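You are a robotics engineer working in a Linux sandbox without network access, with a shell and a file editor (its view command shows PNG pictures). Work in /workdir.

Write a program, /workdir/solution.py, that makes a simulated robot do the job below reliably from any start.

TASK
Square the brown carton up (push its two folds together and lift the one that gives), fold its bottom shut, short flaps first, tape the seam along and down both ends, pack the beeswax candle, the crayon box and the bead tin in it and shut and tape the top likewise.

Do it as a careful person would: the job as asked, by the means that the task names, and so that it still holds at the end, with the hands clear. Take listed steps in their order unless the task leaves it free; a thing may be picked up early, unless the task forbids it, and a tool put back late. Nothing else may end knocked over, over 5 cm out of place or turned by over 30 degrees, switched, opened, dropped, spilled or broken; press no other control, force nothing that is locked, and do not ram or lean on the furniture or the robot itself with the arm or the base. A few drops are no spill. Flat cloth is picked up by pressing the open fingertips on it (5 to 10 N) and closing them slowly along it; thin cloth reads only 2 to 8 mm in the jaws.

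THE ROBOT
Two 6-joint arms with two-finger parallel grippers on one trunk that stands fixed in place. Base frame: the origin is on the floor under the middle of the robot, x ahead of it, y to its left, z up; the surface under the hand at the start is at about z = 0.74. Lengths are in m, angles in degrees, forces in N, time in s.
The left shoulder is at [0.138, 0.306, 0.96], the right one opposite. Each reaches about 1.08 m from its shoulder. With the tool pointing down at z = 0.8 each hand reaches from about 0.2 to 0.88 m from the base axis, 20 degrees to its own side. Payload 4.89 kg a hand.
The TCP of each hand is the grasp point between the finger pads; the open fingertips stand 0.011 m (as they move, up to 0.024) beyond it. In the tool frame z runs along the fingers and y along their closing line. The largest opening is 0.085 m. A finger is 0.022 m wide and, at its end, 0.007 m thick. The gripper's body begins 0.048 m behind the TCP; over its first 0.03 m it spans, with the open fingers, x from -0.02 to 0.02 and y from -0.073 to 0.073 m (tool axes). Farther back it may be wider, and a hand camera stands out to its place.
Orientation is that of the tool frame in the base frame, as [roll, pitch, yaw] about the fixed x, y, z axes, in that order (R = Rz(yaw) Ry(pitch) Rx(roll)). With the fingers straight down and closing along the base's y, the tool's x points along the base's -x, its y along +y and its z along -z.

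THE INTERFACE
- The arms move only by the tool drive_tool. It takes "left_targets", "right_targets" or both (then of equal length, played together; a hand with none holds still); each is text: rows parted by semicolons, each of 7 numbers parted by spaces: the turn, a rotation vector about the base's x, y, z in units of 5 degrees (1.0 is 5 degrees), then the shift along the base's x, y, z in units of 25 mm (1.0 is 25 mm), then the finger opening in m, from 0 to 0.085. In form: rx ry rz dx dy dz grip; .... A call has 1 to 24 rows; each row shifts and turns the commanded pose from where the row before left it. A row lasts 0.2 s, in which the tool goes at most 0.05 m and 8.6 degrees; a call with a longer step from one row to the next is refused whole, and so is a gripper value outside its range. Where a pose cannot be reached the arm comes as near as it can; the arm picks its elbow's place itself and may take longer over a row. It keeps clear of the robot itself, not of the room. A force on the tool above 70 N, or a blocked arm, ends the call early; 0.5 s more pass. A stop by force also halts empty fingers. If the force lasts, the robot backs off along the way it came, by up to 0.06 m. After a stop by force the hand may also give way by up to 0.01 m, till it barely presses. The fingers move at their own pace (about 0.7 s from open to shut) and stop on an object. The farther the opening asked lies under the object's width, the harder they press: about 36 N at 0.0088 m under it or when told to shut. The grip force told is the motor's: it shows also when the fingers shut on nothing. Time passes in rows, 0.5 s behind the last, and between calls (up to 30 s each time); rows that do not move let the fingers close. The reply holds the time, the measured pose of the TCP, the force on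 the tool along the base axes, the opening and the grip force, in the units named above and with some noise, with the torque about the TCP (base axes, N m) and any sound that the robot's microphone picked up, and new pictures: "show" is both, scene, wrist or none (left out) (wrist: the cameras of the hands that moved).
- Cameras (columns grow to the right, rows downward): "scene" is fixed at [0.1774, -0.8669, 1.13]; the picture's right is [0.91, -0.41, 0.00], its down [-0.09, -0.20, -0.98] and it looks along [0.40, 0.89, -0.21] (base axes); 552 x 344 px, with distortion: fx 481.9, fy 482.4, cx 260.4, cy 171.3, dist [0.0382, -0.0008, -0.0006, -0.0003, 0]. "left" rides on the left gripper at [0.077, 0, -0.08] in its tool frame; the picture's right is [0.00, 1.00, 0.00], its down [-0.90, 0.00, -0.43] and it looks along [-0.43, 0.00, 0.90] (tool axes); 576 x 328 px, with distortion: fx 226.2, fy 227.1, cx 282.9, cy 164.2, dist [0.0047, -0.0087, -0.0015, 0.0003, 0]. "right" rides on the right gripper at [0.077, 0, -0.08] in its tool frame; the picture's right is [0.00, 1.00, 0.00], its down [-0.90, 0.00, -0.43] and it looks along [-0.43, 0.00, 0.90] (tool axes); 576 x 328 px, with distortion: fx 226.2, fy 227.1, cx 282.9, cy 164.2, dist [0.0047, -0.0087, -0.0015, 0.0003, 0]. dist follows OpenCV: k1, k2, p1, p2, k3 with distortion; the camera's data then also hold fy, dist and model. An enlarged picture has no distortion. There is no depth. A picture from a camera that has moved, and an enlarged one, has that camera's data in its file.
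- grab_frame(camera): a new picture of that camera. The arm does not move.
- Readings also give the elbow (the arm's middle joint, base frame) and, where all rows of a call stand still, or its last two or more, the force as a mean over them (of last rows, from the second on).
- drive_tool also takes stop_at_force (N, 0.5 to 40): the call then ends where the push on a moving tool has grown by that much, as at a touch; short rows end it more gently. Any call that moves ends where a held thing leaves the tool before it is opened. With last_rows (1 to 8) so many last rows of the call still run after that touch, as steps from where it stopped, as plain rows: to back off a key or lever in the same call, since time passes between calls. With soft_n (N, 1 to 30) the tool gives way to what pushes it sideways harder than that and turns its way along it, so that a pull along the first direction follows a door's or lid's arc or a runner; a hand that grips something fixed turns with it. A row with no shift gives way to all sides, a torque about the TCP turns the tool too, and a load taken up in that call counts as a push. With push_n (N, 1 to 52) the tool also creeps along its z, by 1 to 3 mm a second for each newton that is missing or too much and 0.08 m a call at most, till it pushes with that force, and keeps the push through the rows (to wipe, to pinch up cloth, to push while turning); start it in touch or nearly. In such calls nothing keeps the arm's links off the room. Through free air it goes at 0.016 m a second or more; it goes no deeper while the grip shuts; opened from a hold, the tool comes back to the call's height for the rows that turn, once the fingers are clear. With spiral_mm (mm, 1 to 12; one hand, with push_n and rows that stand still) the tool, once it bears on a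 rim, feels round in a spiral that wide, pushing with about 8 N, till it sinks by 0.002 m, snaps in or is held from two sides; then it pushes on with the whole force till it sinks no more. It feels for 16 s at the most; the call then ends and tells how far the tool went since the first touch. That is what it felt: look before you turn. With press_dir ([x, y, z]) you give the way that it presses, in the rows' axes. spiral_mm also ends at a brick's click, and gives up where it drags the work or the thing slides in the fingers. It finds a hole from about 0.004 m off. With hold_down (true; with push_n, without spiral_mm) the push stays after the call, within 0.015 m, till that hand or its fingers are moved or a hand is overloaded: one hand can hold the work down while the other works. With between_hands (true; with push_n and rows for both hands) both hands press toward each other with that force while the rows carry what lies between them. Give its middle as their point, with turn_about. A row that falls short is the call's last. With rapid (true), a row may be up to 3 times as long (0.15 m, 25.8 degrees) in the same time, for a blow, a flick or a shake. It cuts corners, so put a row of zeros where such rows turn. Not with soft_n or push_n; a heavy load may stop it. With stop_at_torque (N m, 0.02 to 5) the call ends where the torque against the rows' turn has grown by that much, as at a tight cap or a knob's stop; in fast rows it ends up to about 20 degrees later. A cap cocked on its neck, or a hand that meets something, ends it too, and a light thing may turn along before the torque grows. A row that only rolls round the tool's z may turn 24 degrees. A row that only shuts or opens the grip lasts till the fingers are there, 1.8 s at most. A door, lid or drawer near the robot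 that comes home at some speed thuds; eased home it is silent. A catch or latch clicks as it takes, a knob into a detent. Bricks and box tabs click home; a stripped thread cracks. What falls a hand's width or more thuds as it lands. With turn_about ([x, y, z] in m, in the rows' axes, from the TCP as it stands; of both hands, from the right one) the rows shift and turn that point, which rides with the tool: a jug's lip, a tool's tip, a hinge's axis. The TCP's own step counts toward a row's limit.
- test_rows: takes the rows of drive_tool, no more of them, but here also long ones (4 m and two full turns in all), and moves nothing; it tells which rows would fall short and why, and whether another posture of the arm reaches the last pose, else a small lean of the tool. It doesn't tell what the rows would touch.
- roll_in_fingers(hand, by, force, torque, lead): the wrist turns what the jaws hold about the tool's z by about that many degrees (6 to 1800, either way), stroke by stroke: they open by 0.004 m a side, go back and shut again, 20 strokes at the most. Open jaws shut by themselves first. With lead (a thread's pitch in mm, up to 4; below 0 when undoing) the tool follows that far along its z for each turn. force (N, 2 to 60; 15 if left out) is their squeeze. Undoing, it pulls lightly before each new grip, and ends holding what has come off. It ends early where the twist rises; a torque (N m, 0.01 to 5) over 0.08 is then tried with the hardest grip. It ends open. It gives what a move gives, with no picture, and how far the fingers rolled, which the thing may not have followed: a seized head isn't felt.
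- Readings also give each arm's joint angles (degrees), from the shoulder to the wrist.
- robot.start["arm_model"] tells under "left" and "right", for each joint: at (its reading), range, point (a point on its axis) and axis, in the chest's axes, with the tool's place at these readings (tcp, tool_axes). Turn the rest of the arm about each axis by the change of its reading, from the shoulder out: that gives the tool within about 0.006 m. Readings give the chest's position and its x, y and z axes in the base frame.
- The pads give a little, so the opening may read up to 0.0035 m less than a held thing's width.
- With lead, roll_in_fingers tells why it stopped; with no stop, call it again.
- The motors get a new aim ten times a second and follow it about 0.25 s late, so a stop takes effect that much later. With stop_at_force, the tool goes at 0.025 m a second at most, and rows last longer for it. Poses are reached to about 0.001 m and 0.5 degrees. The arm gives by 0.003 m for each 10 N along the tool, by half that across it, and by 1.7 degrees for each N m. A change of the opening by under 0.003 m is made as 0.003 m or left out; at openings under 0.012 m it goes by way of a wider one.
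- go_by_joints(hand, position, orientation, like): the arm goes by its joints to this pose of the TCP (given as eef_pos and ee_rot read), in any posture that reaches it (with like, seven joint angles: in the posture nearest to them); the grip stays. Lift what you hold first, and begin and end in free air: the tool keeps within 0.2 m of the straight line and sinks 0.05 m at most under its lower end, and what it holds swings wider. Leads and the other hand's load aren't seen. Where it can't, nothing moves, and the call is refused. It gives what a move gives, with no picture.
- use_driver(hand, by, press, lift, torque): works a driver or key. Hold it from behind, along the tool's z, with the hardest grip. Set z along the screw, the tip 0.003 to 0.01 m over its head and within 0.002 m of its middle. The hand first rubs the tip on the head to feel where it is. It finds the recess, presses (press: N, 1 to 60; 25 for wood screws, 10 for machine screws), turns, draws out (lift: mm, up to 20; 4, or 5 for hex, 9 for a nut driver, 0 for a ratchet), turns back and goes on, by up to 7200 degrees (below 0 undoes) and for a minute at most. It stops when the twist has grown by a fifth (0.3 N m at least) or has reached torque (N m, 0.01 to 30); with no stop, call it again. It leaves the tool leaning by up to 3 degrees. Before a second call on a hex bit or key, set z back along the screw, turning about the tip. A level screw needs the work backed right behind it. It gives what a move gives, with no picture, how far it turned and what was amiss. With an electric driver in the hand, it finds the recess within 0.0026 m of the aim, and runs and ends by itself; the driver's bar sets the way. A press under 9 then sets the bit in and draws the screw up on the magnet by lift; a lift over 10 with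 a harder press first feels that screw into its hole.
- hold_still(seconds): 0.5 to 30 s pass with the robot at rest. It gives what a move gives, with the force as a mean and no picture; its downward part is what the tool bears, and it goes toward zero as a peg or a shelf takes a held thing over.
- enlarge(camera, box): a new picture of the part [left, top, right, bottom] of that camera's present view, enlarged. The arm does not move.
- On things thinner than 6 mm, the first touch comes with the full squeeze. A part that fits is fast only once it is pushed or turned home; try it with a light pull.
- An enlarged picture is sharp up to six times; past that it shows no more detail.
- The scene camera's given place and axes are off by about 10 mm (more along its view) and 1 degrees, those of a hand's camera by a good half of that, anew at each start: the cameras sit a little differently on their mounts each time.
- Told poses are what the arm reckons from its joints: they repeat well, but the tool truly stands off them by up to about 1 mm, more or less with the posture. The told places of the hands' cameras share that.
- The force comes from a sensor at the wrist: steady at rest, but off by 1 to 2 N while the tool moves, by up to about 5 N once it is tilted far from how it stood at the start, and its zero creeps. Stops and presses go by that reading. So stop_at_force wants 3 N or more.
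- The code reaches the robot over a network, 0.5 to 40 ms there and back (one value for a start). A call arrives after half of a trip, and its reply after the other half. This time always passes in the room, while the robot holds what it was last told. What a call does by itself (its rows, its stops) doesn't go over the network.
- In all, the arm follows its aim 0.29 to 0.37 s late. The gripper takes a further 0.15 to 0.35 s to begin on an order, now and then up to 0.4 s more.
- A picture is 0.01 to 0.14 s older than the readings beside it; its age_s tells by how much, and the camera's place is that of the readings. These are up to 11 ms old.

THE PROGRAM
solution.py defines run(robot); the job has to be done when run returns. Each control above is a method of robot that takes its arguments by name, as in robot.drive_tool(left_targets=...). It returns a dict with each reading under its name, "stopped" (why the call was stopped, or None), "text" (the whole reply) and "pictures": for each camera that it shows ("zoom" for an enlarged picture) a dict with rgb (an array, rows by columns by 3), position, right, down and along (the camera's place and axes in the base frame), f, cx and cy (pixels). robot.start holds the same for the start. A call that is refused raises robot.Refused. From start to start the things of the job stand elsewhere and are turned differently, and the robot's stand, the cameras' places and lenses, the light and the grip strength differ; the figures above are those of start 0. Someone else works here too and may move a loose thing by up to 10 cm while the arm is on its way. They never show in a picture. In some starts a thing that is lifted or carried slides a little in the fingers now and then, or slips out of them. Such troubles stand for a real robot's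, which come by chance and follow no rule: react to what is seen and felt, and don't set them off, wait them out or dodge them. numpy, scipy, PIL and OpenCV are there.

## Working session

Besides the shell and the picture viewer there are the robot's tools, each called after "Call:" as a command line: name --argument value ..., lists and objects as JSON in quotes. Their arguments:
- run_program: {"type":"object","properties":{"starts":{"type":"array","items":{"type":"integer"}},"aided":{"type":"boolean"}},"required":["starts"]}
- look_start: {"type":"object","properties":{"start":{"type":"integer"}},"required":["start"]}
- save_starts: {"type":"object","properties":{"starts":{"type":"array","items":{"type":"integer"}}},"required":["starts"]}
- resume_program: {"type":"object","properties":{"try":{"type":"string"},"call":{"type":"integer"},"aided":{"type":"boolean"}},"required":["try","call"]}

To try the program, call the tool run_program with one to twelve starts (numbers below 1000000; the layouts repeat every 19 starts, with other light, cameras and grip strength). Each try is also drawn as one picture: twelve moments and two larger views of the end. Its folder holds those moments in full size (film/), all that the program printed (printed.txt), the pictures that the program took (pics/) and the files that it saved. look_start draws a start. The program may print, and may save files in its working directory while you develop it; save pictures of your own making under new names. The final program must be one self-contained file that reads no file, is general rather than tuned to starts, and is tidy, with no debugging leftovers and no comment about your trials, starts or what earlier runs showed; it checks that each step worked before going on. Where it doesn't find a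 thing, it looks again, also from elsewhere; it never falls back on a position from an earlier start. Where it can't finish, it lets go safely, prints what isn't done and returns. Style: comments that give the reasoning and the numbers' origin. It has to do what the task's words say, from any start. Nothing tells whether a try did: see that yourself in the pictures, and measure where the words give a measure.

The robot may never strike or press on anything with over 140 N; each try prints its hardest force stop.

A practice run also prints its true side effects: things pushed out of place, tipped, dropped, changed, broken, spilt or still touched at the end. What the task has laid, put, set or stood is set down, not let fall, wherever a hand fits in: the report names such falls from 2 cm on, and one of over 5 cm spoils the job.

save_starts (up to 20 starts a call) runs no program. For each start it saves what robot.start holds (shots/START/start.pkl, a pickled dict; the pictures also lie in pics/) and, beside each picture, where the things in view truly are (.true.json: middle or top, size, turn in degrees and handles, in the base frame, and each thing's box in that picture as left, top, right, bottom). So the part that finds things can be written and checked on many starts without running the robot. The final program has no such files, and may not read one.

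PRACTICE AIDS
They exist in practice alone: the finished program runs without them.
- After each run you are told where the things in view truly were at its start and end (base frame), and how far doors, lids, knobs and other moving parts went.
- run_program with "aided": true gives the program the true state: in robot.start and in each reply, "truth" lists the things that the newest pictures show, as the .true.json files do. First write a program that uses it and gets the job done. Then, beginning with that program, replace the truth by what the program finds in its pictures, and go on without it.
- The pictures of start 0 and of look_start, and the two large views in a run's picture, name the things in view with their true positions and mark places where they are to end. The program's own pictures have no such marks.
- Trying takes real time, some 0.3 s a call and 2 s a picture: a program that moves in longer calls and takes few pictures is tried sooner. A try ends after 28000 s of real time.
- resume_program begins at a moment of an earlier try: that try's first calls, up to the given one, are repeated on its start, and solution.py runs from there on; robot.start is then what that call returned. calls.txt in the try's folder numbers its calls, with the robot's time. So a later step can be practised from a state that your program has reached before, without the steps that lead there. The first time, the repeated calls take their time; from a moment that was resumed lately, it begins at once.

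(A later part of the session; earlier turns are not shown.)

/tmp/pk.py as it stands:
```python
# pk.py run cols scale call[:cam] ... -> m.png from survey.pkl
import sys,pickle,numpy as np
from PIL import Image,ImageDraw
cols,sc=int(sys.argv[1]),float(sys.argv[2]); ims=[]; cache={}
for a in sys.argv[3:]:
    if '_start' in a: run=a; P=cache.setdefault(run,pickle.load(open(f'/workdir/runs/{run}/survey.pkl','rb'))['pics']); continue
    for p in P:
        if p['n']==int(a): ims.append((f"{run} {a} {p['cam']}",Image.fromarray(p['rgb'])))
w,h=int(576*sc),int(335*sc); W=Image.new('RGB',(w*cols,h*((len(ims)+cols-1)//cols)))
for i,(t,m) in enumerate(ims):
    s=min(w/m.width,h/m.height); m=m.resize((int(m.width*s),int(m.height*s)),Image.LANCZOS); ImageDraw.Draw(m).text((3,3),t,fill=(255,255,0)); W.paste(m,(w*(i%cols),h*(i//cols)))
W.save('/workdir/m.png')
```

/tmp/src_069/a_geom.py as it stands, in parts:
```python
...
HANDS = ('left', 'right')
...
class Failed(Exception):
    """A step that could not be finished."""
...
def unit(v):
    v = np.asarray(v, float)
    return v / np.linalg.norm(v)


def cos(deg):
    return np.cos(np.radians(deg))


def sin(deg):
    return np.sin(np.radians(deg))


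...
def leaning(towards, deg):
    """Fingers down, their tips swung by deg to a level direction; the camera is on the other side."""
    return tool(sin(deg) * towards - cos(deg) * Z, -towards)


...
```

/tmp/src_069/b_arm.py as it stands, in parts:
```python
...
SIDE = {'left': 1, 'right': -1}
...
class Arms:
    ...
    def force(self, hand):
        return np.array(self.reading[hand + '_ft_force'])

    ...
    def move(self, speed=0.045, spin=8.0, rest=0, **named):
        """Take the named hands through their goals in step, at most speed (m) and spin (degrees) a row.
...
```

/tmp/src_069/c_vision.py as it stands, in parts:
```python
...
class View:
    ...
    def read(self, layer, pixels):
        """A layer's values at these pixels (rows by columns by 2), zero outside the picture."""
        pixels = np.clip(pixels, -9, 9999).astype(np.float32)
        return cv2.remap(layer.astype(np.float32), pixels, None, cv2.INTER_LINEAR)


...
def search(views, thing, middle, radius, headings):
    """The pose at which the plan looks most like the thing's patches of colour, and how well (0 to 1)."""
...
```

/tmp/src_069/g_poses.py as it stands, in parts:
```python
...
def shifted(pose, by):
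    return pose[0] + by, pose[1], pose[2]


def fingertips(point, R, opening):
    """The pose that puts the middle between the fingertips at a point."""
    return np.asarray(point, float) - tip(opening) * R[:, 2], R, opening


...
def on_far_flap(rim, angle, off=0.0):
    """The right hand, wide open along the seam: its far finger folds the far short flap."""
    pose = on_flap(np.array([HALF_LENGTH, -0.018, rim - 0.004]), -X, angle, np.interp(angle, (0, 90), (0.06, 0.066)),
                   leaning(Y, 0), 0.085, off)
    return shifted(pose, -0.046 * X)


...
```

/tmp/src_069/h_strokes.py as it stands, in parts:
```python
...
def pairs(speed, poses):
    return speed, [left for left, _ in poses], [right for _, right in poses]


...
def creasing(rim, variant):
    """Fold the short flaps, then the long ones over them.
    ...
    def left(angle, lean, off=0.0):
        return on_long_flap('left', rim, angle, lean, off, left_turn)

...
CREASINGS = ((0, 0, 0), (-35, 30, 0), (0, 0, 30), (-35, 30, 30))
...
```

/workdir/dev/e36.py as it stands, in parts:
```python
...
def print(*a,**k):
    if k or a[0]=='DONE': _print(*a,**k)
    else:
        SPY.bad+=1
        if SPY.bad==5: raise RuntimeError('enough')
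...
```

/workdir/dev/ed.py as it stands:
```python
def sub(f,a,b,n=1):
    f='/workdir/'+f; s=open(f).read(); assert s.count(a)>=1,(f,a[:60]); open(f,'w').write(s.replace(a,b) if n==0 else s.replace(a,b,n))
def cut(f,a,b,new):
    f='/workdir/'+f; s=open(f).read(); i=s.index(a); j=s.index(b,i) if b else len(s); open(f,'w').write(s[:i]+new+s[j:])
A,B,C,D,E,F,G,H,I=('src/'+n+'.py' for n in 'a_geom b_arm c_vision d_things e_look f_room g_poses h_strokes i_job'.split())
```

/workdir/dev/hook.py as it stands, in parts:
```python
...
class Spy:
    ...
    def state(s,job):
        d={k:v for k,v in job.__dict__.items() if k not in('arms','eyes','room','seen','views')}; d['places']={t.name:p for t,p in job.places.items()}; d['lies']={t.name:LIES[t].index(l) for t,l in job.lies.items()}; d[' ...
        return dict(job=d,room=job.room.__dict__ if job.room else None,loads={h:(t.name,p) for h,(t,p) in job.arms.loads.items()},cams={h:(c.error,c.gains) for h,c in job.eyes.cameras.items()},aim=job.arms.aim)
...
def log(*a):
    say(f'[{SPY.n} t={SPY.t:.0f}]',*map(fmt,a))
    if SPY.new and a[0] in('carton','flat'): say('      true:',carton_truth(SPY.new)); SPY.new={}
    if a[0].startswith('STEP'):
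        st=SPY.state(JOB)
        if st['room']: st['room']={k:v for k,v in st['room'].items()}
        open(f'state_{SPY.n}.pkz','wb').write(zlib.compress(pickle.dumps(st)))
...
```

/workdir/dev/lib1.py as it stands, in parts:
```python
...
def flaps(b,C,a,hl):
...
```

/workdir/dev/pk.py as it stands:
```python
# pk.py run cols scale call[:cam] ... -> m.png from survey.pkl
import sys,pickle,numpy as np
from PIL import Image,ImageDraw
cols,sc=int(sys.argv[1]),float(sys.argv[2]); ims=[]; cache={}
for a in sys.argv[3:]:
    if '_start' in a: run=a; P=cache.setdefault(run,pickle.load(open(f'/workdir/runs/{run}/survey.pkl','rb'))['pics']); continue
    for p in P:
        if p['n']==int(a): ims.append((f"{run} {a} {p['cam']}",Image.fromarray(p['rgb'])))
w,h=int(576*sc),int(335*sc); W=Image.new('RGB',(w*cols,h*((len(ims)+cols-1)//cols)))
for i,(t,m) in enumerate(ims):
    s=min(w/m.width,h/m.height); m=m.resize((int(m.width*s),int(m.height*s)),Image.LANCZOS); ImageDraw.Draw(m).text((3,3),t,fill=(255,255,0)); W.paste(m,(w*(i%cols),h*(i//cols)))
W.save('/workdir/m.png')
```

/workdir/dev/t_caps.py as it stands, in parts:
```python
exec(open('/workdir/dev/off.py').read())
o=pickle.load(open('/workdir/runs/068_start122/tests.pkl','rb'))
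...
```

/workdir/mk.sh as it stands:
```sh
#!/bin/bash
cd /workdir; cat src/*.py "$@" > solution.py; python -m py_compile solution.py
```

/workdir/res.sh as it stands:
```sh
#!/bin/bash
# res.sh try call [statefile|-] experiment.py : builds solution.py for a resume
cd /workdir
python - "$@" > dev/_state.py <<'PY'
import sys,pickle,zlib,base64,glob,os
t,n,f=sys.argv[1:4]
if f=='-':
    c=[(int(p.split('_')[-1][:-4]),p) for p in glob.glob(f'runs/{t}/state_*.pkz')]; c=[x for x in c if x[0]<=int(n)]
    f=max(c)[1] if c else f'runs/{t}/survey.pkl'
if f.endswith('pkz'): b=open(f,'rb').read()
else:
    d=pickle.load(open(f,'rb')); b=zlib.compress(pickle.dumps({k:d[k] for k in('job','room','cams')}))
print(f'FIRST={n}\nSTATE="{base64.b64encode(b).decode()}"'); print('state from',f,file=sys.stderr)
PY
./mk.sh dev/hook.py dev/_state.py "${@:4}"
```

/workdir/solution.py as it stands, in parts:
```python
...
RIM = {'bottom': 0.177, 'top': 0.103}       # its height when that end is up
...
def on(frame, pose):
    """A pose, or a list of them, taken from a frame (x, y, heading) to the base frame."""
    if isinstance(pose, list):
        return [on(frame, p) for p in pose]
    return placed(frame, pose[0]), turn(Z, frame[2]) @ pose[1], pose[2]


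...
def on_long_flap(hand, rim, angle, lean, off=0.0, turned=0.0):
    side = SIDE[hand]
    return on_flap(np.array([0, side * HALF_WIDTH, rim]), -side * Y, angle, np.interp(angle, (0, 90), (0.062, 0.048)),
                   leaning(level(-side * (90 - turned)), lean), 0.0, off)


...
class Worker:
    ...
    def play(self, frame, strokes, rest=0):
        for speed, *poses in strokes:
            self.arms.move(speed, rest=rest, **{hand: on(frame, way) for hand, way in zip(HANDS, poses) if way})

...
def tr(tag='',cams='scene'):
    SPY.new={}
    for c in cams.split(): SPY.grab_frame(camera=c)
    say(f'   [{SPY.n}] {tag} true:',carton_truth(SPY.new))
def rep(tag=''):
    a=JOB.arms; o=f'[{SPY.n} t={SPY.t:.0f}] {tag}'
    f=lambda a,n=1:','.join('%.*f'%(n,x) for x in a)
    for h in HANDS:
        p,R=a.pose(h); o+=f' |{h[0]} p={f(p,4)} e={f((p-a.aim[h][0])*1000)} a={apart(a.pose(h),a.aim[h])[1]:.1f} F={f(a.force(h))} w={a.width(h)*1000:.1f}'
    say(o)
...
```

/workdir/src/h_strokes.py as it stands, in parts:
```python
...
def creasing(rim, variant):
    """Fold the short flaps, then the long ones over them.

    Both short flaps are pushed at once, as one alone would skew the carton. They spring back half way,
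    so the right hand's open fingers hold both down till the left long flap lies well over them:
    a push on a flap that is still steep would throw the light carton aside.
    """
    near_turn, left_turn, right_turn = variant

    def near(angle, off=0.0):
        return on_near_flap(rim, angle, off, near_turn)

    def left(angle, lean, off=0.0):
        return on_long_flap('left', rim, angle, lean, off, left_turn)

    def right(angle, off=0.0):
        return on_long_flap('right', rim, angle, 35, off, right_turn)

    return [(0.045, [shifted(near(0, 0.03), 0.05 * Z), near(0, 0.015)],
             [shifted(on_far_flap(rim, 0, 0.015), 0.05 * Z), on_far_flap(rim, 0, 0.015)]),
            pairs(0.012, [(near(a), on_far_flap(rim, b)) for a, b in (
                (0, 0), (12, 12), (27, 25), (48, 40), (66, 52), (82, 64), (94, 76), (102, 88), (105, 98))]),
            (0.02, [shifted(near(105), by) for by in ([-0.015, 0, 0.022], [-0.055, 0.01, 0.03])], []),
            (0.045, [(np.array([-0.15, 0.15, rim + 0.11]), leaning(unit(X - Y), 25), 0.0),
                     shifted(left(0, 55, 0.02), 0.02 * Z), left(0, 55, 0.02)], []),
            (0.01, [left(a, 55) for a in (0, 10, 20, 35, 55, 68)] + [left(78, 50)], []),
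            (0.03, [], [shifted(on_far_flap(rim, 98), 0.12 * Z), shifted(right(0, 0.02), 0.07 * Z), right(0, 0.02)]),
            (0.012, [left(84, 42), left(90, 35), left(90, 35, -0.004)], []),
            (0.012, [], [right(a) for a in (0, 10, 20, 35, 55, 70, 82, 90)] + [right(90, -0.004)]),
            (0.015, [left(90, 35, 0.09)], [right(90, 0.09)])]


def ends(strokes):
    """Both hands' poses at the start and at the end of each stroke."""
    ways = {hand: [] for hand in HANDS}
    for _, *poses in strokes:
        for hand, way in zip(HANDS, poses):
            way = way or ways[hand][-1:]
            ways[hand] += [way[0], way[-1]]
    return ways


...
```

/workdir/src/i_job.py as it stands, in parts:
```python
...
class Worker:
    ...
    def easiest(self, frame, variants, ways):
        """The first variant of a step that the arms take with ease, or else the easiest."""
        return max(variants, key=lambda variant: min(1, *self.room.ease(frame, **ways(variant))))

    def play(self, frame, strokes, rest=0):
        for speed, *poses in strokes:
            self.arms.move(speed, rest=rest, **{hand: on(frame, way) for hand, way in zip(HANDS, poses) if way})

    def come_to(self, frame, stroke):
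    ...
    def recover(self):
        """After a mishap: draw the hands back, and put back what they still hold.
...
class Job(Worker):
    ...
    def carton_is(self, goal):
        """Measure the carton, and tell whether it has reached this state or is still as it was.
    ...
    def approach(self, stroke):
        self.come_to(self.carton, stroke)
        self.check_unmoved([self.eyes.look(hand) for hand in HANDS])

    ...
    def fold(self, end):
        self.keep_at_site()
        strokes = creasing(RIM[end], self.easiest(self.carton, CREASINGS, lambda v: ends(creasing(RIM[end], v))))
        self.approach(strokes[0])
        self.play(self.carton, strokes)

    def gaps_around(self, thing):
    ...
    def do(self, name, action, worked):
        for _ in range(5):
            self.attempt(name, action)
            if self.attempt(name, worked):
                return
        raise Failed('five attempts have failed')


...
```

Call:
resume_program --try "072_start207" --call 45 --aided true

```text
start 207: the program ran to its end; ended at 108 s after 21 calls; force stops 0; side effects: none; picture: runs/073_start207/film.png
truly, at the start (base frame, m): brown carton middle [0.666, 0.17, 0.742], turned -103.0 degrees; beeswax candle middle [0.583, 0.392, 0.765], turned -63.0 degrees; brown carton inside top [0.623, 0.18, 0.818], turned -103.0 degrees; crayon box middle [0.661, 0.432, 0.763], turned -63.0 degrees; bead tin middle [0.74, 0.472, 0.763], turned -63.0 degrees; red project board middle [0.661, 0.432, 0.744], turned -63.0 degrees; brown carton back bottom flap middle [0.547, 0.043, 0.751], turned to 0.0 degrees (shut 90.0, open 0.0); brown carton right bottom flap middle [0.543, 0.008, 0.744], turned to -0.0 degrees (shut 90.0, open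 0.0); brown carton back wall middle [0.634, 0.024, 0.751], turned to 178.0 degrees (shut 90.0, open 0.0); brown carton back top flap middle [0.72, 0.005, 0.751], turned to 0.0 degrees (shut 90.0, open 0.0); blue tape gun middle [0.713, -0.176, 0.769], turned 6.0 degrees; brown carton front bottom flap middle [0.58, 0.19, 0.742], turned to 0.0 degrees (shut 90.0, open 0.0); brown carton left bottom flap middle [0.591, 0.223, 0.748], turned to 0.0 degrees (shut 90.0, open 0.0); brown carton left wall middle [0.674, 0.204, 0.748], turned to 2.0 degrees (shut 90.0, open 0.0); brown carton front top flap middle [0.753, 0.151, 0.742], turned to 0.0 degrees (shut 90.0, open 0.0); brown carton left top flap middle [0.757, 0.186, 0.748], turned to 0.0 degrees (shut 90.0, open 0.0)
truly, at the end (base frame, m): brown carton middle [0.617, 0.256, 0.866], turned -178.0 degrees; beeswax candle middle [0.583, 0.392, 0.765], turned -63.0 degrees; crayon box middle [0.661, 0.432, 0.763], turned -63.0 degrees; bead tin middle [0.74, 0.472, 0.763], turned -63.0 degrees; brown carton back bottom flap middle [0.619, 0.108, 0.955], turned to 7.7 degrees (shut 90.0, open 0.0); brown carton front bottom flap middle [0.618, 0.23, 0.944], turned to 44.3 degrees (shut 90.0, open 0.0); brown carton left bottom flap middle [0.692, 0.183, 0.915], turned to 87.7 degrees (shut 90.0, open 0.0); brown carton right bottom flap middle [0.544, 0.176, 0.916], turned to 85.1 degrees (shut 90.0, open 0.0); brown carton back wall middle [0.619, 0.103, 0.866], turned to 91.4 degrees (shut 90.0, open 0.0); brown carton left wall middle [0.73, 0.183, 0.866], turned to 88.6 degrees (shut 90.0, open 0.0); brown carton right wall middle [0.506, 0.176, 0.866], turned to 88.6 degrees (shut 90.0, open 0.0); brown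 carton back top flap middle [0.619, 0.103, 0.778], turned to 0.0 degrees (shut 90.0, open 0.0); brown carton left top flap middle [0.73, 0.183, 0.782], turned to 0.0 degrees (shut 90.0, open 0.0); brown carton front top flap middle [0.617, 0.254, 0.778], turned to 3.5 degrees (shut 90.0, open 0.0); brown carton right top flap middle [0.506, 0.176, 0.782], turned to 0.0 degrees (shut 90.0, open 0.0); leaflet middle [0.936, 0.204, 0.873], turned -87.0 degrees
truly, parts that move: brown carton back bottom flap turns from 90 (shut) to 0 (open) degrees: 0 at the start, 0 to 7.7 on the way, 7.7 at the end; brown carton right bottom flap turns from 90 (shut) to 0 (open) degrees: -0 at the start, -0 to 98.8 on the way, 85.1 at the end; brown carton back wall turns from 90 (shut) to 0 (open) degrees: 178 at the start, 45 to 178 on the way, 91.4 at the end; brown carton back top flap turns from 90 (shut) to 0 (open) degrees: 0 at the start, 0 to 3.8 on the way, 0 at the end; brown carton front bottom flap turns from 90 (shut) to 0 (open) degrees: 0 at the start, 0 to 88.5 on the way, 44.3 at the end; brown carton left bottom flap turns from 90 (shut) to 0 (open) degrees: 0 at the start, 0 to 96.3 on the way, 87.7 at the end; brown carton left wall turns from 90 (shut) to 0 (open) degrees: 2 at the start, 2 to 135.1 on the way, 88.6 at the end; brown carton front top flap turns from 90 (shut) to 0 (open) degrees: 0 at the start, -0.3 to 3.5 on the way, 3.5 at the end
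```

```bash
cd /workdir && d=$(ls -d runs/073*); cat $d/log.txt | sed -E 's/(back|front|left|right)W=[0-9]+ //g; s/p=[-0-9.,]+ //g; s/ w=[0-9.]+//g; s/ a=[0-9.]+//g' | cut -c1-190
```

```text
[45 t=82] keep 1.2148 1.3026
variant (0, 0, 0)
[48 t=84] unmoved bottom open [0.0014, -0.0003, -0.0622] 0.7369 0.7352
[49 t=86] 0 |l e=0.1,-0.9,0.8 F=-0.7,-0.5,0.3 |r e=-0.4,0.1,0.8 F=-0.2,0.3,0.5
   [50] 0 true: backB=0 backT=0 frontB=-0 frontT=0 leftB=0 leftT=0 rightB=0 rightT=0 c=[0.627, 0.188, 0.866] yaw=-179.0 tilt=90
[51 t=90] 1 |l e=-0.4,-1.3,3.1 F=-1.9,-0.9,5.3 |r e=-0.6,1.0,2.3 F=-0.8,-0.4,3.5
   [52] 1 true: backB=0 backT=1 frontB=-0 frontT=0 leftB=96 leftT=0 rightB=99 rightT=0 c=[0.62, 0.188, 0.866] yaw=-179.0 tilt=90
[53 t=91] 2 |l e=0.0,-0.8,0.9 F=-0.2,-1.4,0.4 |r e=-0.3,1.1,2.8 F=-0.5,-0.9,4.9
   [54] 2 true: backB=0 backT=1 frontB=-0 frontT=0 leftB=96 leftT=0 rightB=95 rightT=0 c=[0.62, 0.188, 0.866] yaw=-179.0 tilt=90
[55 t=95] 3 |l e=-0.0,-1.2,1.3 F=-0.2,1.0,-1.0 |r e=-0.4,1.2,2.6 F=-1.3,0.1,5.1
   [56] 3 true: backB=0 backT=0 frontB=-0 frontT=0 leftB=96 leftT=0 rightB=95 rightT=0 c=[0.62, 0.188, 0.866] yaw=-179.0 tilt=90
[57 t=98] 4 |l e=0.7,-0.8,5.6 F=0.1,1.3,8.0 |r e=-0.4,1.3,2.8 F=0.1,0.9,4.4
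   [58] 4 true: backB=0 backT=4 frontB=68 frontT=-0 leftB=96 leftT=0 rightB=95 rightT=0 c=[0.621, 0.184, 0.866] yaw=-179.0 tilt=90
[59 t=101] 5 |l e=0.6,-0.5,4.8 F=0.8,1.4,5.9 |r e=-0.2,0.5,1.1 F=-2.8,1.5,1.8
   [60] 5 true: backB=0 backT=3 frontB=70 frontT=0 leftB=89 leftT=0 rightB=88 rightT=0 c=[0.621, 0.184, 0.866] yaw=-179.0 tilt=90
[61 t=102] 6 |l e=0.6,-1.4,5.1 F=0.1,0.5,7.5 |r e=-0.4,0.2,1.3 F=-2.5,1.7,1.6
   [62] 6 true: backB=0 backT=1 frontB=88 frontT=2 leftB=90 leftT=0 rightB=90 rightT=0 c=[0.621, 0.187, 0.866] yaw=-179.0 tilt=90
[63 t=106] 7 |l e=-0.1,-1.3,1.3 F=-0.4,1.0,-1.0 |r e=-0.3,0.8,0.8 F=-2.6,1.6,1.5
   [64] 7 true: backB=8 backT=0 frontB=44 frontT=4 leftB=88 leftT=0 rightB=85 rightT=0 c=[0.617, 0.256, 0.866] yaw=-178.0 tilt=90
[65 t=108] 8 |l e=-0.2,-0.9,1.6 F=0.3,0.0,-1.3 |r e=-0.0,0.6,1.0 F=-2.8,1.5,0.9
   [66] 8 true: backB=8 backT=0 frontB=44 frontT=4 leftB=88 leftT=0 rightB=85 rightT=0 c=[0.617, 0.256, 0.866] yaw=-178.0 tilt=90
```

```bash
cd /workdir && cat > dev/e39.py <<'EOF'
def carton_truth(T):
    o=''
    for k,v in sorted(T.items()):
        if 'now' in v and 'carton' in k: o+=f"{k[13:].replace(' flap','').replace(' bottom','B').replace(' top','T').replace(' wall','W')}={v['now']:.1f} "
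    c=T.get('brown carton')
    if c: o+=f"c={c['centre']} yaw={c['yaw']} tilt={c.get('tilt')}"
    return o
def main(job):
    rim=RIM['bottom']; job.arms.aim['left']=on(job.carton,on_long_flap('left',rim,90,35,-0.004))
    job.arms.aim['right']=on(job.carton,on_long_flap('right',rim,0,35,0.02))
    for a in (0,3,6,9,12,16,20,28):
        job.play(job.carton,[(0.012,[],[on_long_flap('right',rim,a,35)])]); rep(str(a)); tr(str(a),'scene right' if a in(0,12) else 'scene')
EOF
./res.sh 072_start207 45 - dev/e39.py; sed -i 's/^FIRST=45/FIRST=62/' solution.py; cat runs/073_start207/calls.txt | tail -8
```

```text
59 101.2 s drive_tool
60 101.2 s grab_frame
61 102.5 s drive_tool
62 102.5 s grab_frame
63 105.6 s drive_tool
64 105.6 s grab_frame
65 107.7 s drive_tool
66 107.7 s grab_framestate from runs/072_start207/state_45.pkz
```

Call:
resume_program --try "073_start207" --call 62 --aided true

```text
start 207: the program ran to its end; ended at 110 s after 18 calls; force stops 0; side effects: parcel back bottom is still touched; parcel front bottom is still touched; picture: runs/074_start207/film.png
truly, at the start (base frame, m): brown carton middle [0.666, 0.17, 0.742], turned -103.0 degrees; beeswax candle middle [0.583, 0.392, 0.765], turned -63.0 degrees; brown carton inside top [0.623, 0.18, 0.818], turned -103.0 degrees; crayon box middle [0.661, 0.432, 0.763], turned -63.0 degrees; bead tin middle [0.74, 0.472, 0.763], turned -63.0 degrees; red project board middle [0.661, 0.432, 0.744], turned -63.0 degrees; brown carton back bottom flap middle [0.547, 0.043, 0.751], turned to 0.0 degrees (shut 90.0, open 0.0); brown carton right bottom flap middle [0.543, 0.008, 0.744], turned to -0.0 degrees (shut 90.0, open 0.0); brown carton back wall middle [0.634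, 0.024, 0.751], turned to 178.0 degrees (shut 90.0, open 0.0); brown carton back top flap middle [0.72, 0.005, 0.751], turned to 0.0 degrees (shut 90.0, open 0.0); blue tape gun middle [0.713, -0.176, 0.769], turned 6.0 degrees; brown carton front bottom flap middle [0.58, 0.19, 0.742], turned to 0.0 degrees (shut 90.0, open 0.0); brown carton left bottom flap middle [0.591, 0.223, 0.748], turned to 0.0 degrees (shut 90.0, open 0.0); brown carton left wall middle [0.674, 0.204, 0.748], turned to 2.0 degrees (shut 90.0, open 0.0); brown carton front top flap middle [0.753, 0.151, 0.742], turned to 0.0 degrees (shut 90.0, open 0.0); brown carton left top flap middle [0.757, 0.186, 0.748], turned to 0.0 degrees (shut 90.0, open 0.0)
truly, at the end (base frame, m): brown carton middle [0.621, 0.192, 0.866], turned -179.0 degrees; beeswax candle middle [0.583, 0.392, 0.765], turned -63.0 degrees; brown carton inside top [0.621, 0.116, 0.911], turned -179.0 degrees; crayon box middle [0.661, 0.432, 0.763], turned -63.0 degrees; bead tin middle [0.74, 0.472, 0.763], turned -63.0 degrees; brown carton front bottom flap middle [0.621, 0.154, 0.917], turned to 90.0 degrees (shut 90.0, open 0.0); brown carton back bottom flap middle [0.619, 0.054, 0.952], turned to 24.2 degrees (shut 90.0, open 0.0); brown carton left bottom flap middle [0.693, 0.117, 0.913], turned to 89.7 degrees (shut 90.0, open 0.0); brown carton right bottom flap middle [0.546, 0.114, 0.913], turned to 89.7 degrees (shut 90.0, open 0.0); brown carton back wall middle [0.619, 0.039, 0.866], turned to 91.3 degrees (shut 90.0, open 0.0); brown carton left wall middle [0.732, 0.117, 0.866], turned to 88.7 degrees (shut 90.0, open 0.0); brown carton right wall middle [0.508, 0.114, 0.866], turned to 88.7 degrees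 (shut 90.0, open 0.0); brown carton front top flap middle [0.621, 0.188, 0.778], turned to 6.0 degrees (shut 90.0, open 0.0); brown carton left top flap middle [0.732, 0.116, 0.781], turned to 0.0 degrees (shut 90.0, open 0.0); brown carton back top flap middle [0.619, 0.039, 0.778], turned to 0.3 degrees (shut 90.0, open 0.0); brown carton right top flap middle [0.508, 0.114, 0.781], turned to 0.0 degrees (shut 90.0, open 0.0)
truly, parts that move: brown carton back bottom flap turns from 90 (shut) to 0 (open) degrees: 0 at the start, 0 to 24.2 on the way, 24.2 at the end; brown carton right bottom flap turns from 90 (shut) to 0 (open) degrees: -0 at the start, -0 to 98.8 on the way, 89.7 at the end; brown carton back wall turns from 90 (shut) to 0 (open) degrees: 178 at the start, 91 to 178 on the way, 91.3 at the end; brown carton back top flap turns from 90 (shut) to 0 (open) degrees: 0 at the start, 0 to 3.8 on the way, 0.3 at the end; brown carton front bottom flap turns from 90 (shut) to 0 (open) degrees: 0 at the start, 0 to 90 on the way, 90 at the end; brown carton left bottom flap turns from 90 (shut) to 0 (open) degrees: 0 at the start, 0 to 96.3 on the way, 89.7 at the end; brown carton left wall turns from 90 (shut) to 0 (open) degrees: 2 at the start, 2 to 89 on the way, 88.7 at the end; brown carton front top flap turns from 90 (shut) to 0 (open) degrees: 0 at the start, -0.3 to 6 on the way, 6 at the end
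```

```bash
cd /workdir && d=$(ls -d runs/074*); cat $d/log.txt | sed -E 's/(back|front|right)W=[0-9.]+ //g; s/(left|right)T=[-0-9.]+ //g; s/p=[-0-9.,]+ //g; s/ w=[0-9.]+//g; s/ a=[0-9.]+//g' | cut -c1-190; python dev/pk.py 2 1 074_start207 64 65 73 74
```

```text
[63 t=104] 0 |l e=0.5,-1.1,5.1 F=0.5,1.0,6.7 |r e=-0.4,-0.1,1.5 F=-2.0,0.2,1.5
   [65] 0 true: backB=1.9 backT=1.0 frontB=88.9 frontT=2.5 leftB=89.6 leftW=88.8 rightB=89.6 c=[0.621, 0.187, 0.866] yaw=-179.0 tilt=90
[66 t=104] 3 |l e=0.5,-0.6,5.0 F=0.0,1.9,6.2 |r e=-0.2,-0.0,1.6 F=-2.6,-0.9,1.4
   [67] 3 true: backB=4.7 backT=1.0 frontB=89.0 frontT=2.7 leftB=89.6 leftW=88.8 rightB=89.6 c=[0.621, 0.188, 0.866] yaw=-179.0 tilt=90
[68 t=106] 6 |l e=0.5,-0.4,4.8 F=0.3,3.0,6.5 |r e=-0.6,-0.4,1.5 F=-2.1,-1.8,1.5
   [69] 6 true: backB=7.2 backT=1.0 frontB=89.2 frontT=2.8 leftB=89.7 leftW=88.8 rightB=89.6 c=[0.621, 0.188, 0.866] yaw=-179.0 tilt=90
[70 t=106] 9 |l e=0.5,-0.1,4.7 F=0.2,3.6,6.0 |r e=-0.3,-0.1,1.4 F=-2.2,-2.3,2.4
   [71] 9 true: backB=9.9 backT=1.0 frontB=89.3 frontT=3.1 leftB=89.7 leftW=88.8 rightB=89.6 c=[0.621, 0.188, 0.866] yaw=-179.0 tilt=90
[72 t=107] 12 |l e=0.4,-0.1,4.7 F=0.2,4.0,5.9 |r e=-0.3,-0.3,1.4 F=-2.1,-3.4,3.5
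   [74] 12 true: backB=12.4 backT=0.9 frontB=89.3 frontT=3.3 leftB=89.7 leftW=88.8 rightB=89.6 c=[0.621, 0.188, 0.866] yaw=-179.0 tilt=90
[75 t=108] 16 |l e=0.3,-0.2,4.5 F=-0.2,3.6,5.0 |r e=-0.5,-0.3,2.2 F=-1.8,-3.0,4.2
   [76] 16 true: backB=13.9 backT=0.9 frontB=89.8 frontT=5.1 leftB=89.7 leftW=88.7 rightB=89.7 c=[0.621, 0.191, 0.866] yaw=-179.0 tilt=90
[77 t=109] 20 |l e=0.2,-0.3,4.3 F=-0.1,3.1,4.8 |r e=-0.4,-0.8,2.8 F=-1.7,-2.9,5.3
   [78] 20 true: backB=16.7 backT=0.4 frontB=89.8 frontT=5.8 leftB=89.7 leftW=88.7 rightB=89.7 c=[0.621, 0.192, 0.866] yaw=-179.0 tilt=90
[79 t=110] 28 |l e=0.1,-0.3,4.2 F=0.4,3.5,5.3 |r e=-0.4,-0.5,3.1 F=-3.4,-3.1,4.8
   [80] 28 true: backB=24.2 backT=0.3 frontB=90.0 frontT=6.0 leftB=89.7 leftW=88.7 rightB=89.7 c=[0.621, 0.192, 0.866] yaw=-179.0 tilt=90
```

```bash
cd /workdir && cat > dev/t_foldstat.py <<'EOF'
import glob,re,sys,numpy as np
R={'bottom':[],'top':[]}
for f in sorted(glob.glob('/workdir/runs/%s_start*/log.txt'%sys.argv[1])):
    L=open(f).read().split('\n'); last=None; end=None
    for i,l in enumerate(L):
        m=re.search(r'STEP fold the (\w+)',l)
        if m: end=m[1]; continue
        m=re.search(r'carton (top|bottom) (\w+) \[(.*)\]',l)
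        if m:
            v=np.array([float(x) for x in m[3].split(',')])
            if end and last is not None:
                c,s=np.cos(np.radians(last[2])),np.sin(np.radians(last[2])); d=v[:2]-last[:2]
                R[end].append((round(1000*(c*d[0]+s*d[1])),round(1000*(c*d[1]-s*d[0])),m[2][0],int(f.split('start')[1].split('/')[0])))
            end=None; last=v
for e,r in R.items():
    a=np.array([x[:2] for x in r]); print(e,len(r),'dx',np.percentile(a[:,0],[0,10,50,90,100]),'dy',np.percentile(a[:,1],[0,10,50,90,100]),[x for x in r if abs(x[1])>6 or x[2]!='f' or abs(x[0])>10])
EOF
python dev/t_foldstat.py '0[5-7]*'
```

```text
bottom 69 dx [-8. -7. -6.  1.  4.] dy [-58.  -2.  -1.   1.  64.] [(1, -2, 'o', 38), (2, 0, 'o', 40), (1, 1, 'o', 45), (1, -1, 'o', 48), (1, 0, 'o', 50), (4, -1, 'o', 52), (0, 0, 'o', 53), (1, -1, 'o', 54), (2, -1, 'o', 55), (3, 0, 'o', 56), (1, 1, 'o', 65), (1, 1, 'o', 70), (-2, 0, 'o', 129), (-4, -58, 'o', 202), (1, 0, 'o', 205), (-4, 64, 'o', 207)]
top 51 dx [-6. -5. -1.  2.  3.] dy [-5. -1.  1.  2.  2.] [(1, -2, 'o', 38), (3, 1, 'o', 45), (1, -1, 'o', 48), (2, -1, 'o', 52), (1, -1, 'o', 53), (1, -1, 'o', 54), (3, -1, 'o', 55), (3, 0, 'o', 56), (2, 0, 'o', 65), (2, 0, 'o', 70), (0, -5, 'o', 207)]
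```

```bash
cd /workdir && for r in 072_start202 072_start205 $(cd runs; ls -d 0*_start129); do echo == $r; awk '/STEP fold the bottom/{p=1} /STEP tape the bottom/{p=0} p' runs/$r/log.txt | sed -E 's/(back|front|right)W=[0-9.]+ //g; s/(left|right)T=[-0-9.]+ //g; s/(\.[0-9]{3})[0-9]+/\1/g' | cut -c1-150| grep -v 'keep\|squeeze\|slope' | head -9; done
```

```text
== 072_start202
[57 t=102] STEP fold the bottom
[60 t=105] unmoved bottom open [0.002, -0.000, -0.090] 0.598 0.577
[72 t=131] carton bottom open [0.575, 0.017, -10.401, 1.120, 12.514, -2.210, 7.240, 1.955] 0.710
      true: backB=0 backT=2 frontB=11 frontT=-1 leftB=80 leftW=89 rightB=73 c=[0.588, 0.09, 0.866] yaw=170.0 tilt=90
[75 t=132] carton bottom open [0.575, 0.017, -10.337, 0.976, 12.506, -2.068, 6.972, 3.955] 0.705
      true: backB=0 frontB=11 leftB=80 leftW=89 rightB=73 c=[0.588, 0.09, 0.866] yaw=170.0 tilt=90
[78 t=138] unmoved bottom open [-0.004, 0.000, 0.686] 0.434 0.329
[87 t=154] carton bottom open [0.588, 0.076, -10.137, 0.898, 11.317, -2.587, 5.066, 3.439] 0.669
      true: backB=0 backT=2 frontB=11 frontT=-0 leftB=79 leftW=89 rightB=72 c=[0.601, 0.149, 0.866] yaw=170.0 tilt=90
== 072_start205
[60 t=108] STEP fold the bottom
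[63 t=110] carton bottom open [0.595, 0.112, 3.537, 4.715, 0.399, -0.292, -3.142, -0.523] 0.747
      true: backB=0 frontB=1 leftB=0 leftW=84 rightB=1 c=[0.6, 0.187, 0.866] yaw=-177.0 tilt=90
[66 t=115] unmoved bottom open [0.000, -0.000, -0.530] 0.427 0.405
[75 t=132] carton bottom open [0.603, 0.113, -1.394, 6.378, 0.029, -0.461, 1.138, -0.452] 0.690
      true: backB=0 backT=0 frontB=1 frontT=0 leftB=0 leftW=84 rightB=1 c=[0.614, 0.187, 0.866] yaw=178.0 tilt=90
[78 t=135] unmoved bottom open [0.001, -0.001, -0.343] 0.685 0.679
[90 t=161] carton bottom folded [0.595, 0.112, -2.026, 1.093, 48.205, 44.866, 87.002, 86.614] 0.828
      true: backB=44 backT=1 frontB=49 frontT=2 leftB=88 leftW=88 rightB=88 c=[0.601, 0.188, 0.866] yaw=178.0 tilt=90
== 067_start129
[60 t=106] STEP fold the bottom
[63 t=108] carton bottom open [0.594, 0.110, 4.373, 5.657, -0.409, -0.123, -1.929, -1.849] 0.750
      true: backB=0 frontB=0 leftB=0 leftW=82 rightB=0 c=[0.6, 0.187, 0.866] yaw=-176.0 tilt=90
[66 t=113] unmoved bottom open [0.000, -0.000, -0.312] 0.387 0.398
[75 t=130] carton bottom open [0.602, 0.111, -1.698, 7.559, -0.244, -0.030, -0.776, -0.712] 0.738
      true: backB=0 backT=0 frontB=0 frontT=0 leftB=0 leftW=81 rightB=0 c=[0.616, 0.187, 0.866] yaw=178.0 tilt=90
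[78 t=133] unmoved bottom open [0.003, 0.000, 0.224] 0.750 0.726
[90 t=158] carton bottom folded [0.599, 0.111, -3.494, 2.135, 49.215, 44.522, 86.999, 86.790] 0.814
      true: backB=44 backT=1 frontB=49 frontT=2 leftB=89 leftW=88 rightB=88 c=[0.606, 0.187, 0.866] yaw=177.0 tilt=90
```

```bash
cd /workdir && cat > /tmp/ed2.py <<'EOF'
import sys; sys.path.insert(0,'/workdir/dev')
from ed import *
sub(H,"""    a push on a flap that is still steep would throw the light carton aside.
""","""    a push on a flap that is still steep would throw the light carton aside. A long flap takes up to
    7 N to fold, so the other hand bears down on the carton meanwhile, with about twice as much.
""")
sub(H,"""            (0.045, [(np.array([-0.15, 0.15, rim + 0.11]), leaning(unit(X - Y), 25), 0.0),
                     shifted(left(0, 55, 0.02), 0.02 * Z), left(0, 55, 0.02)], []),
""","""            (0.045, [(np.array([-0.15, 0.15, rim + 0.11]), leaning(unit(X - Y), 25), 0.0),
                     shifted(left(0, 55, 0.02), 0.02 * Z), left(0, 55, 0.02)], [shifted(on_far_flap(rim, 98), -0.007 * Z)]),
""")
sub(H,"left(90, 35), left(90, 35, -0.004)], []),","left(90, 35), left(90, 35, -0.009)], []),")
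sub(H,"""def ends(strokes):
""","""def spreading(rim):
    \"\"\"Push both long flaps outward by 8 degrees. A crease sticks, and one that leans in by 3 blocks the short flaps.\"\"\"
    def inside(y, height):
        return [fingertips([0, side * y, rim + height], leaning(-side * Y, 10), 0.0) for side in SIDE.values()]

    return [pairs(0.02, [inside(0.05, 0.13), inside(0.05, 0.06)]), pairs(0.005, [inside(0.072, 0.06), inside(0.06, 0.06)]),
            pairs(0.03, [inside(0.06, 0.15)])]


def ends(strokes):
""")
sub(I,"""    def play(self, frame, strokes, rest=0):
        for speed, *poses in strokes:
            self.arms.move(speed, rest=rest, **{hand: on(frame, way) for hand, way in zip(HANDS, poses) if way})
""","""    def play(self, frame, strokes, **options):
        \"\"\"Returns True if the strokes have ended early, at a touch.\"\"\"
        return any(self.arms.move(speed, **options, **{hand: on(frame, way) for hand, way in zip(HANDS, poses) if way})
                   for speed, *poses in strokes)
""")
sub(I,"""        strokes = creasing(RIM[end], self.easiest(self.carton, CREASINGS, lambda v: ends(creasing(RIM[end], v))))
        self.approach(strokes[0])
        self.play(self.carton, strokes)
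""","""        rim = RIM[end]
        come, short, *long = creasing(rim, self.easiest(self.carton, CREASINGS, lambda v: ends(creasing(rim, v))))
        self.approach(come)
        self.play(self.carton, [come])
        if self.play(self.carton, [short], stop_at_force=20):
            self.recover()
            self.carton_is(self.state)
            self.approach(spreading(rim)[0])
            self.play(self.carton, spreading(rim))
            raise Failed('a long flap was in the way of the short ones')
        self.play(self.carton, long)
""")
EOF
python /tmp/ed2.py && cat > dev/e41.py <<'EOF'
_play=Job.play
def play(job,frame,strokes,**o):
    for s in strokes:
        r=_play(job,frame,[s],**o); rep(str(r)); tr()
        if r: return r
Job.play=play
def main(job):
    steps=job.steps(); job.do(*[s for s in steps if s[0]=='fold the '+job.state.split()[0]][0]); print('DONE')
EOF
./res.sh 072_start207 267 - dev/e41.py
```

```text
state from runs/072_start207/state_267.pkz
```

Call:
resume_program --try "072_start207" --call 267 --aided true

```text
start 207: the program ran to its end; ended at 546 s after 54 calls; force stops 0; side effects: none; picture: runs/075_start207/film.png
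truly, at the start (base frame, m): brown carton middle [0.666, 0.17, 0.742], turned -103.0 degrees; beeswax candle middle [0.583, 0.392, 0.765], turned -63.0 degrees; brown carton inside top [0.623, 0.18, 0.818], turned -103.0 degrees; crayon box middle [0.661, 0.432, 0.763], turned -63.0 degrees; bead tin middle [0.74, 0.472, 0.763], turned -63.0 degrees; red project board middle [0.661, 0.432, 0.744], turned -63.0 degrees; brown carton back bottom flap middle [0.547, 0.043, 0.751], turned to 0.0 degrees (shut 90.0, open 0.0); brown carton right bottom flap middle [0.543, 0.008, 0.744], turned to -0.0 degrees (shut 90.0, open 0.0); brown carton back wall middle [0.634, 0.024, 0.751], turned to 178.0 degrees (shut 90.0, open 0.0); brown carton back top flap middle [0.72, 0.005, 0.751], turned to 0.0 degrees (shut 90.0, open 0.0); blue tape gun middle [0.713, -0.176, 0.769], turned 6.0 degrees; brown carton front bottom flap middle [0.58, 0.19, 0.742], turned to 0.0 degrees (shut 90.0, open 0.0); brown carton left bottom flap middle [0.591, 0.223, 0.748], turned to 0.0 degrees (shut 90.0, open 0.0); brown carton left wall middle [0.674, 0.204, 0.748], turned to 2.0 degrees (shut 90.0, open 0.0); brown carton front top flap middle [0.753, 0.151, 0.742], turned to 0.0 degrees (shut 90.0, open 0.0); brown carton left top flap middle [0.757, 0.186, 0.748], turned to 0.0 degrees (shut 90.0, open 0.0)
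truly, at the end (base frame, m): brown carton middle [0.624, 0.19, 0.792], turned -1.0 degrees; brown carton back top flap middle [0.626, 0.063, 0.871], turned to 43.8 degrees (shut 90.0, open 0.0); brown carton front top flap middle [0.623, 0.161, 0.868], turned to 49.9 degrees (shut 90.0, open 0.0); brown carton left top flap middle [0.551, 0.116, 0.84], turned to 88.3 degrees (shut 90.0, open 0.0); brown carton right top flap middle [0.698, 0.111, 0.84], turned to 88.0 degrees (shut 90.0, open 0.0); brown carton back wall middle [0.625, 0.036, 0.792], turned to 91.7 degrees (shut 90.0, open 0.0); brown carton left wall middle [0.513, 0.115, 0.792], turned to 88.3 degrees (shut 90.0, open 0.0); brown carton front bottom flap middle [0.623, 0.152, 0.742], turned to 90.0 degrees (shut 90.0, open 0.0)
truly, parts that move: brown carton back bottom flap turns from 90 (shut) to 0 (open) degrees: 0 at the start, 0 to 90.3 on the way, 90 at the end; brown carton right bottom flap turns from 90 (shut) to 0 (open) degrees: -0 at the start, -0 to 99.1 on the way, 89.7 at the end; brown carton back wall turns from 90 (shut) to 0 (open) degrees: 178 at the start, 91.5 to 178 on the way, 91.7 at the end; brown carton back top flap turns from 90 (shut) to 0 (open) degrees: 0 at the start, -1.7 to 89.8 on the way, 43.8 at the end; brown carton front bottom flap turns from 90 (shut) to 0 (open) degrees: 0 at the start, 0 to 90.3 on the way, 90 at the end; brown carton left bottom flap turns from 90 (shut) to 0 (open) degrees: 0 at the start, 0 to 96.2 on the way, 89.7 at the end; brown carton left wall turns from 90 (shut) to 0 (open) degrees: 2 at the start, 2 to 88.5 on the way, 88.3 at the end; brown carton front top flap turns from 90 (shut) to 0 (open) degrees: 0 at the start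, -1.4 to 90.3 on the way, 49.9 at the end
fold the top: a long flap was in the way of the short ones
DONE
```

```bash
cd /workdir && cat > fl.sh <<'EOF'
#!/bin/bash
# fl.sh RUN B|T : fold log, short
X=$([ $2 = T ] && echo B || echo T)
cat runs/$1_*/log.txt | grep -v 'keep\|unmoved' | sed -E "s/(back|front|right|left)W=[0-9.]+ //g; s/(left|right)$X=[-0-9.]+ //g; s/p=[-0-9.,]+ //g; s/ w=[0-9.]+//g; s/ a=[0-9.]+//g; s/ e=[-0-9.,]+//g; s/ tilt=90//; s/; the commanded.*//; s/(back|front|left|right)([BT])=/\1\2/g; s/back/b/g; s/front/f/g; s/left/l/g; s/right/r/g; s/ +\[[0-9]+\] +true://; s/ t=[0-9]+//; s/, 0\.(866|79[0-9])\]/]/" | cut -c1-150 | tr '\n' ' ' | sed -E 's/ (\[[0-9]+\] )/\n\1/g'
EOF
chmod +x fl.sh; ./fl.sh 075 T
```

```text
[271] False |l F=0.1,-0.4,0.9 |r F=-0.5,0.5,0.6  bB90 bT0 fB90 fT5 lT0 rT0 c=[0.628, 0.189] yaw=-1.0     273 stopped in row 5 (l hand): the force on the tool changed by as much as was asked
[273] True |l F=-1.9,-1.1,1.4 |r F=1.9,0.2,-1.0  bB90 bT0 fB90 fT5 lT2 rT2 c=[0.627, 0.188] yaw=-1.0
[281] carton top open [0.6286, 0.1132, -1.1074, -1.8655, 3.8018, -0.607, 0.927, 1.0015] 0.7913       true: bB90 bT0 fB90 fT5 lT1 rT2 c=[0.626, 0.189] yaw=-1.0
[285] False |l F=0.9,-0.5,0.4 |r F=-1.3,0.7,0.5  bB90 bT0 fB90 fT5 lT1 rT2 c=[0.626, 0.189] yaw=-1.0
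[287] False |l F=0.2,0.0,0.3 |r F=-1.0,1.0,0.1  bB90 bT-2 fB90 fT-1 lT1 rT2 c=[0.626, 0.189] yaw=-1.0
[289] False |l F=0.6,0.4,0.4 |r F=-1.2,0.6,0.0  bB90 bT-2 fB90 fT-1 lT1 rT2 c=[0.626, 0.189] yaw=-1.0
[290] MISHAP fold the top a long flap was in the way of the short ones
[297] carton top open [0.6283, 0.1136, -1.1854, -1.8801, -2.5391, -2.5766, 0.8384, 1.0369] 0.7724       true: bB90 bT-2 fB90 fT-1 lT1 rT2 c=[0.626, 0.189] yaw=-1.0
[301] False |l F=-0.2,-1.6,1.0 |r F=-0.4,0.7,0.2  bB90 bT-2 fB90 fT-1 lT1 rT2 c=[0.626, 0.189] yaw=-1.0
[303] False |l F=-0.6,-0.6,5.6 |r F=0.5,-0.5,2.9  bB90 bT-1 fB90 fT-1 lT102 rT96 c=[0.624, 0.19] yaw=-1.0
[305] False |l F=0.8,-1.8,0.7 |r F=0.2,-0.4,4.1  bB90 bT-1 fB90 fT-1 lT95 rT96 c=[0.624, 0.19] yaw=-1.0
[307] False |l F=0.2,0.7,-1.0 |r F=-0.8,-0.3,5.0  bB90 bT-1 fB90 fT-1 lT101 rT102 c=[0.624, 0.19] yaw=-1.0
[309] False |l F=-0.7,0.3,7.3 |r F=0.4,0.1,4.1  bB90 bT-1 fB90 fT74 lT101 rT102 c=[0.624, 0.19] yaw=-1.0
[311] False |l F=0.8,0.1,7.2 |r F=-2.4,1.8,0.9  bB90 bT-1 fB90 fT75 lT89 rT88 c=[0.624, 0.19] yaw=-1.0
[313] False |l F=-1.8,-1.6,20.1 |r F=-2.5,2.2,0.7  bB90 bT-1 fB90 fT90 lT90 rT90 c=[0.624, 0.19] yaw=-1.0
[315] False |l F=-1.5,-1.9,20.0 |r F=-1.6,5.3,7.7  bB90 bT90 fB90 fT90 lT90 rT90 c=[0.624, 0.19] yaw=-1.0
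[317] False |l F=0.5,0.2,-0.6 |r F=-2.2,1.5,0.7  bB90 bT44 fB90 fT50 lT88 rT88 c=[0.624, 0.19] yaw=-1.0
[321] carton top folded [0.6265, 0.1142, -1.0609, -1.7722, 50.7933, 44.1903, 86.9994, 86.9988] 0.9823       true: bB90 bT44 fB90 fT50 lT88 rT88 c=[0.624, 0.19] yaw=-1.0 
```

```bash
cd /workdir && sed -i 's/left(90, 35, -0.009)/left(90, 35, -0.007)/' src/h_strokes.py && cat > dev/e42.py <<'EOF'
def main(job):
    rim=RIM['bottom']
    come,short,*long=creasing(rim,job.easiest(job.carton, CREASINGS, lambda v: ends(creasing(rim, v))))
    job.approach(come); job.play(job.carton,[come,short]+long[:2]); rep('0'); tr()
    for d in (0.011,0.015,0.019,0.023,0.027):
        job.play(job.carton,[(0.01,[],[shifted(on_far_flap(rim,98),-d*Z)])],rest=2); rep(str(d)); tr()
        if job.arms.force('right')[2]>12: break
    for a in (0,10,20,35):
        job.play(job.carton,[(0.01,[on_long_flap('left',rim,a,55)],[])]); rep(str(a)); tr()
EOF
./res.sh 072_start202 57 - dev/e42.py
```

```text
state from runs/072_start202/state_57.pkz
```

Call:
resume_program --try "072_start202" --call 57 --aided true

```text
start 202: the program ran to its end; ended at 127 s after 26 calls; force stops 0; side effects: parcel left bottom is still touched; parcel back bottom is still touched; parcel right bottom is still touched; parcel front bottom is still touched; picture: runs/076_start202/film.png
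truly, at the start (base frame, m): brown carton middle [0.552, 0.066, 0.742], turned -73.0 degrees; beeswax candle middle [0.5, 0.478, 0.765], turned -137.0 degrees; brown carton inside top [0.51, 0.053, 0.818], turned -73.0 degrees; crayon box middle [0.559, 0.413, 0.763], turned -137.0 degrees; bead tin middle [0.619, 0.348, 0.763], turned -137.0 degrees; brown carton left wall middle [0.542, 0.1, 0.748], turned to 2.0 degrees (shut 90.0, open 0.0); brown carton back wall middle [0.596, -0.077, 0.751], turned to 178.0 degrees (shut 90.0, open 0.0); brown carton front bottom flap middle [0.467, 0.041, 0.742], turned to 0.0 degrees (shut 90.0, open 0.0); brown carton left bottom flap middle [0.461, 0.075, 0.748], turned to 0.0 degrees (shut 90.0, open 0.0); brown carton front top flap middle [0.637, 0.092, 0.742], turned to 0.0 degrees (shut 90.0, open 0.0); brown carton left top flap middle [0.623, 0.125, 0.748], turned to 0.0 degrees (shut 90.0, open 0.0); brown carton back bottom flap middle [0.511, -0.103, 0.751], turned to 0.0 degrees (shut 90.0, open 0.0); brown carton back top flap middle [0.681, -0.051, 0.751], turned to 0.0 degrees (shut 90.0, open 0.0); red project board middle [0.559, 0.413, 0.744], turned -137.0 degrees; blue tape gun middle [0.615, -0.254, 0.769], turned 5.0 degrees; leaflet middle [0.878, 0.19, 0.873], turned -70.0 degrees
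truly, at the end (base frame, m): brown carton middle [0.597, 0.144, 0.866], turned 170.0 degrees; beeswax candle middle [0.5, 0.478, 0.765], turned -137.0 degrees; brown carton inside top [0.585, 0.069, 0.911], turned 170.0 degrees; crayon box middle [0.559, 0.413, 0.763], turned -137.0 degrees; bead tin middle [0.619, 0.348, 0.763], turned -137.0 degrees; brown carton front bottom flap middle [0.594, 0.127, 0.951], turned to 27.2 degrees (shut 90.0, open 0.0); brown carton back wall middle [0.569, -0.007, 0.866], turned to 91.3 degrees (shut 90.0, open 0.0); brown carton left bottom flap middle [0.661, 0.056, 0.894], turned to 120.4 degrees (shut 90.0, open 0.0); brown carton right bottom flap middle [0.506, 0.081, 0.896], turned to 117.0 degrees (shut 90.0, open 0.0); brown carton back bottom flap middle [0.569, -0.006, 0.955], turned to 1.3 degrees (shut 90.0, open 0.0); brown carton left wall middle [0.693, 0.05, 0.866], turned to 88.7 degrees (shut 90.0, open 0.0); brown carton right wall middle [0.473, 0.087, 0.866], turned to 88.7 degrees (shut 90.0, open 0.0); brown carton back top flap middle [0.569, -0.004, 0.778], turned to 4.0 degrees (shut 90.0, open 0.0); brown carton front top flap middle [0.597, 0.144, 0.778], turned to 0.0 degrees (shut 90.0, open 0.0); brown carton right top flap middle [0.473, 0.088, 0.781], turned to 0.0 degrees (shut 90.0, open 0.0); leaflet middle [0.878, 0.19, 0.873], turned -70.0 degrees
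truly, parts that move: brown carton left wall turns from 90 (shut) to 0 (open) degrees: 2 at the start, 2 to 135.1 on the way, 88.7 at the end; brown carton back wall turns from 90 (shut) to 0 (open) degrees: 178 at the start, 45 to 178 on the way, 91.3 at the end; brown carton front bottom flap turns from 90 (shut) to 0 (open) degrees: 0 at the start, 0 to 27.2 on the way, 27.2 at the end; brown carton left bottom flap turns from 90 (shut) to 0 (open) degrees: 0 at the start, 0 to 120.4 on the way, 120.4 at the end; brown carton front top flap turns from 90 (shut) to 0 (open) degrees: 0 at the start, 0 to 0.7 on the way, 0 at the end; brown carton left top flap turns from 90 (shut) to 0 (open) degrees: 0 at the start, 0 to 0 on the way, 0 at the end; brown carton back bottom flap turns from 90 (shut) to 0 (open) degrees: 0 at the start, 0 to 1.3 on the way, 1.3 at the end; brown carton back top flap turns from 90 (shut) to 0 (open) degrees: 0 at the start, 0 to 4 on the way, 4 at the end
```

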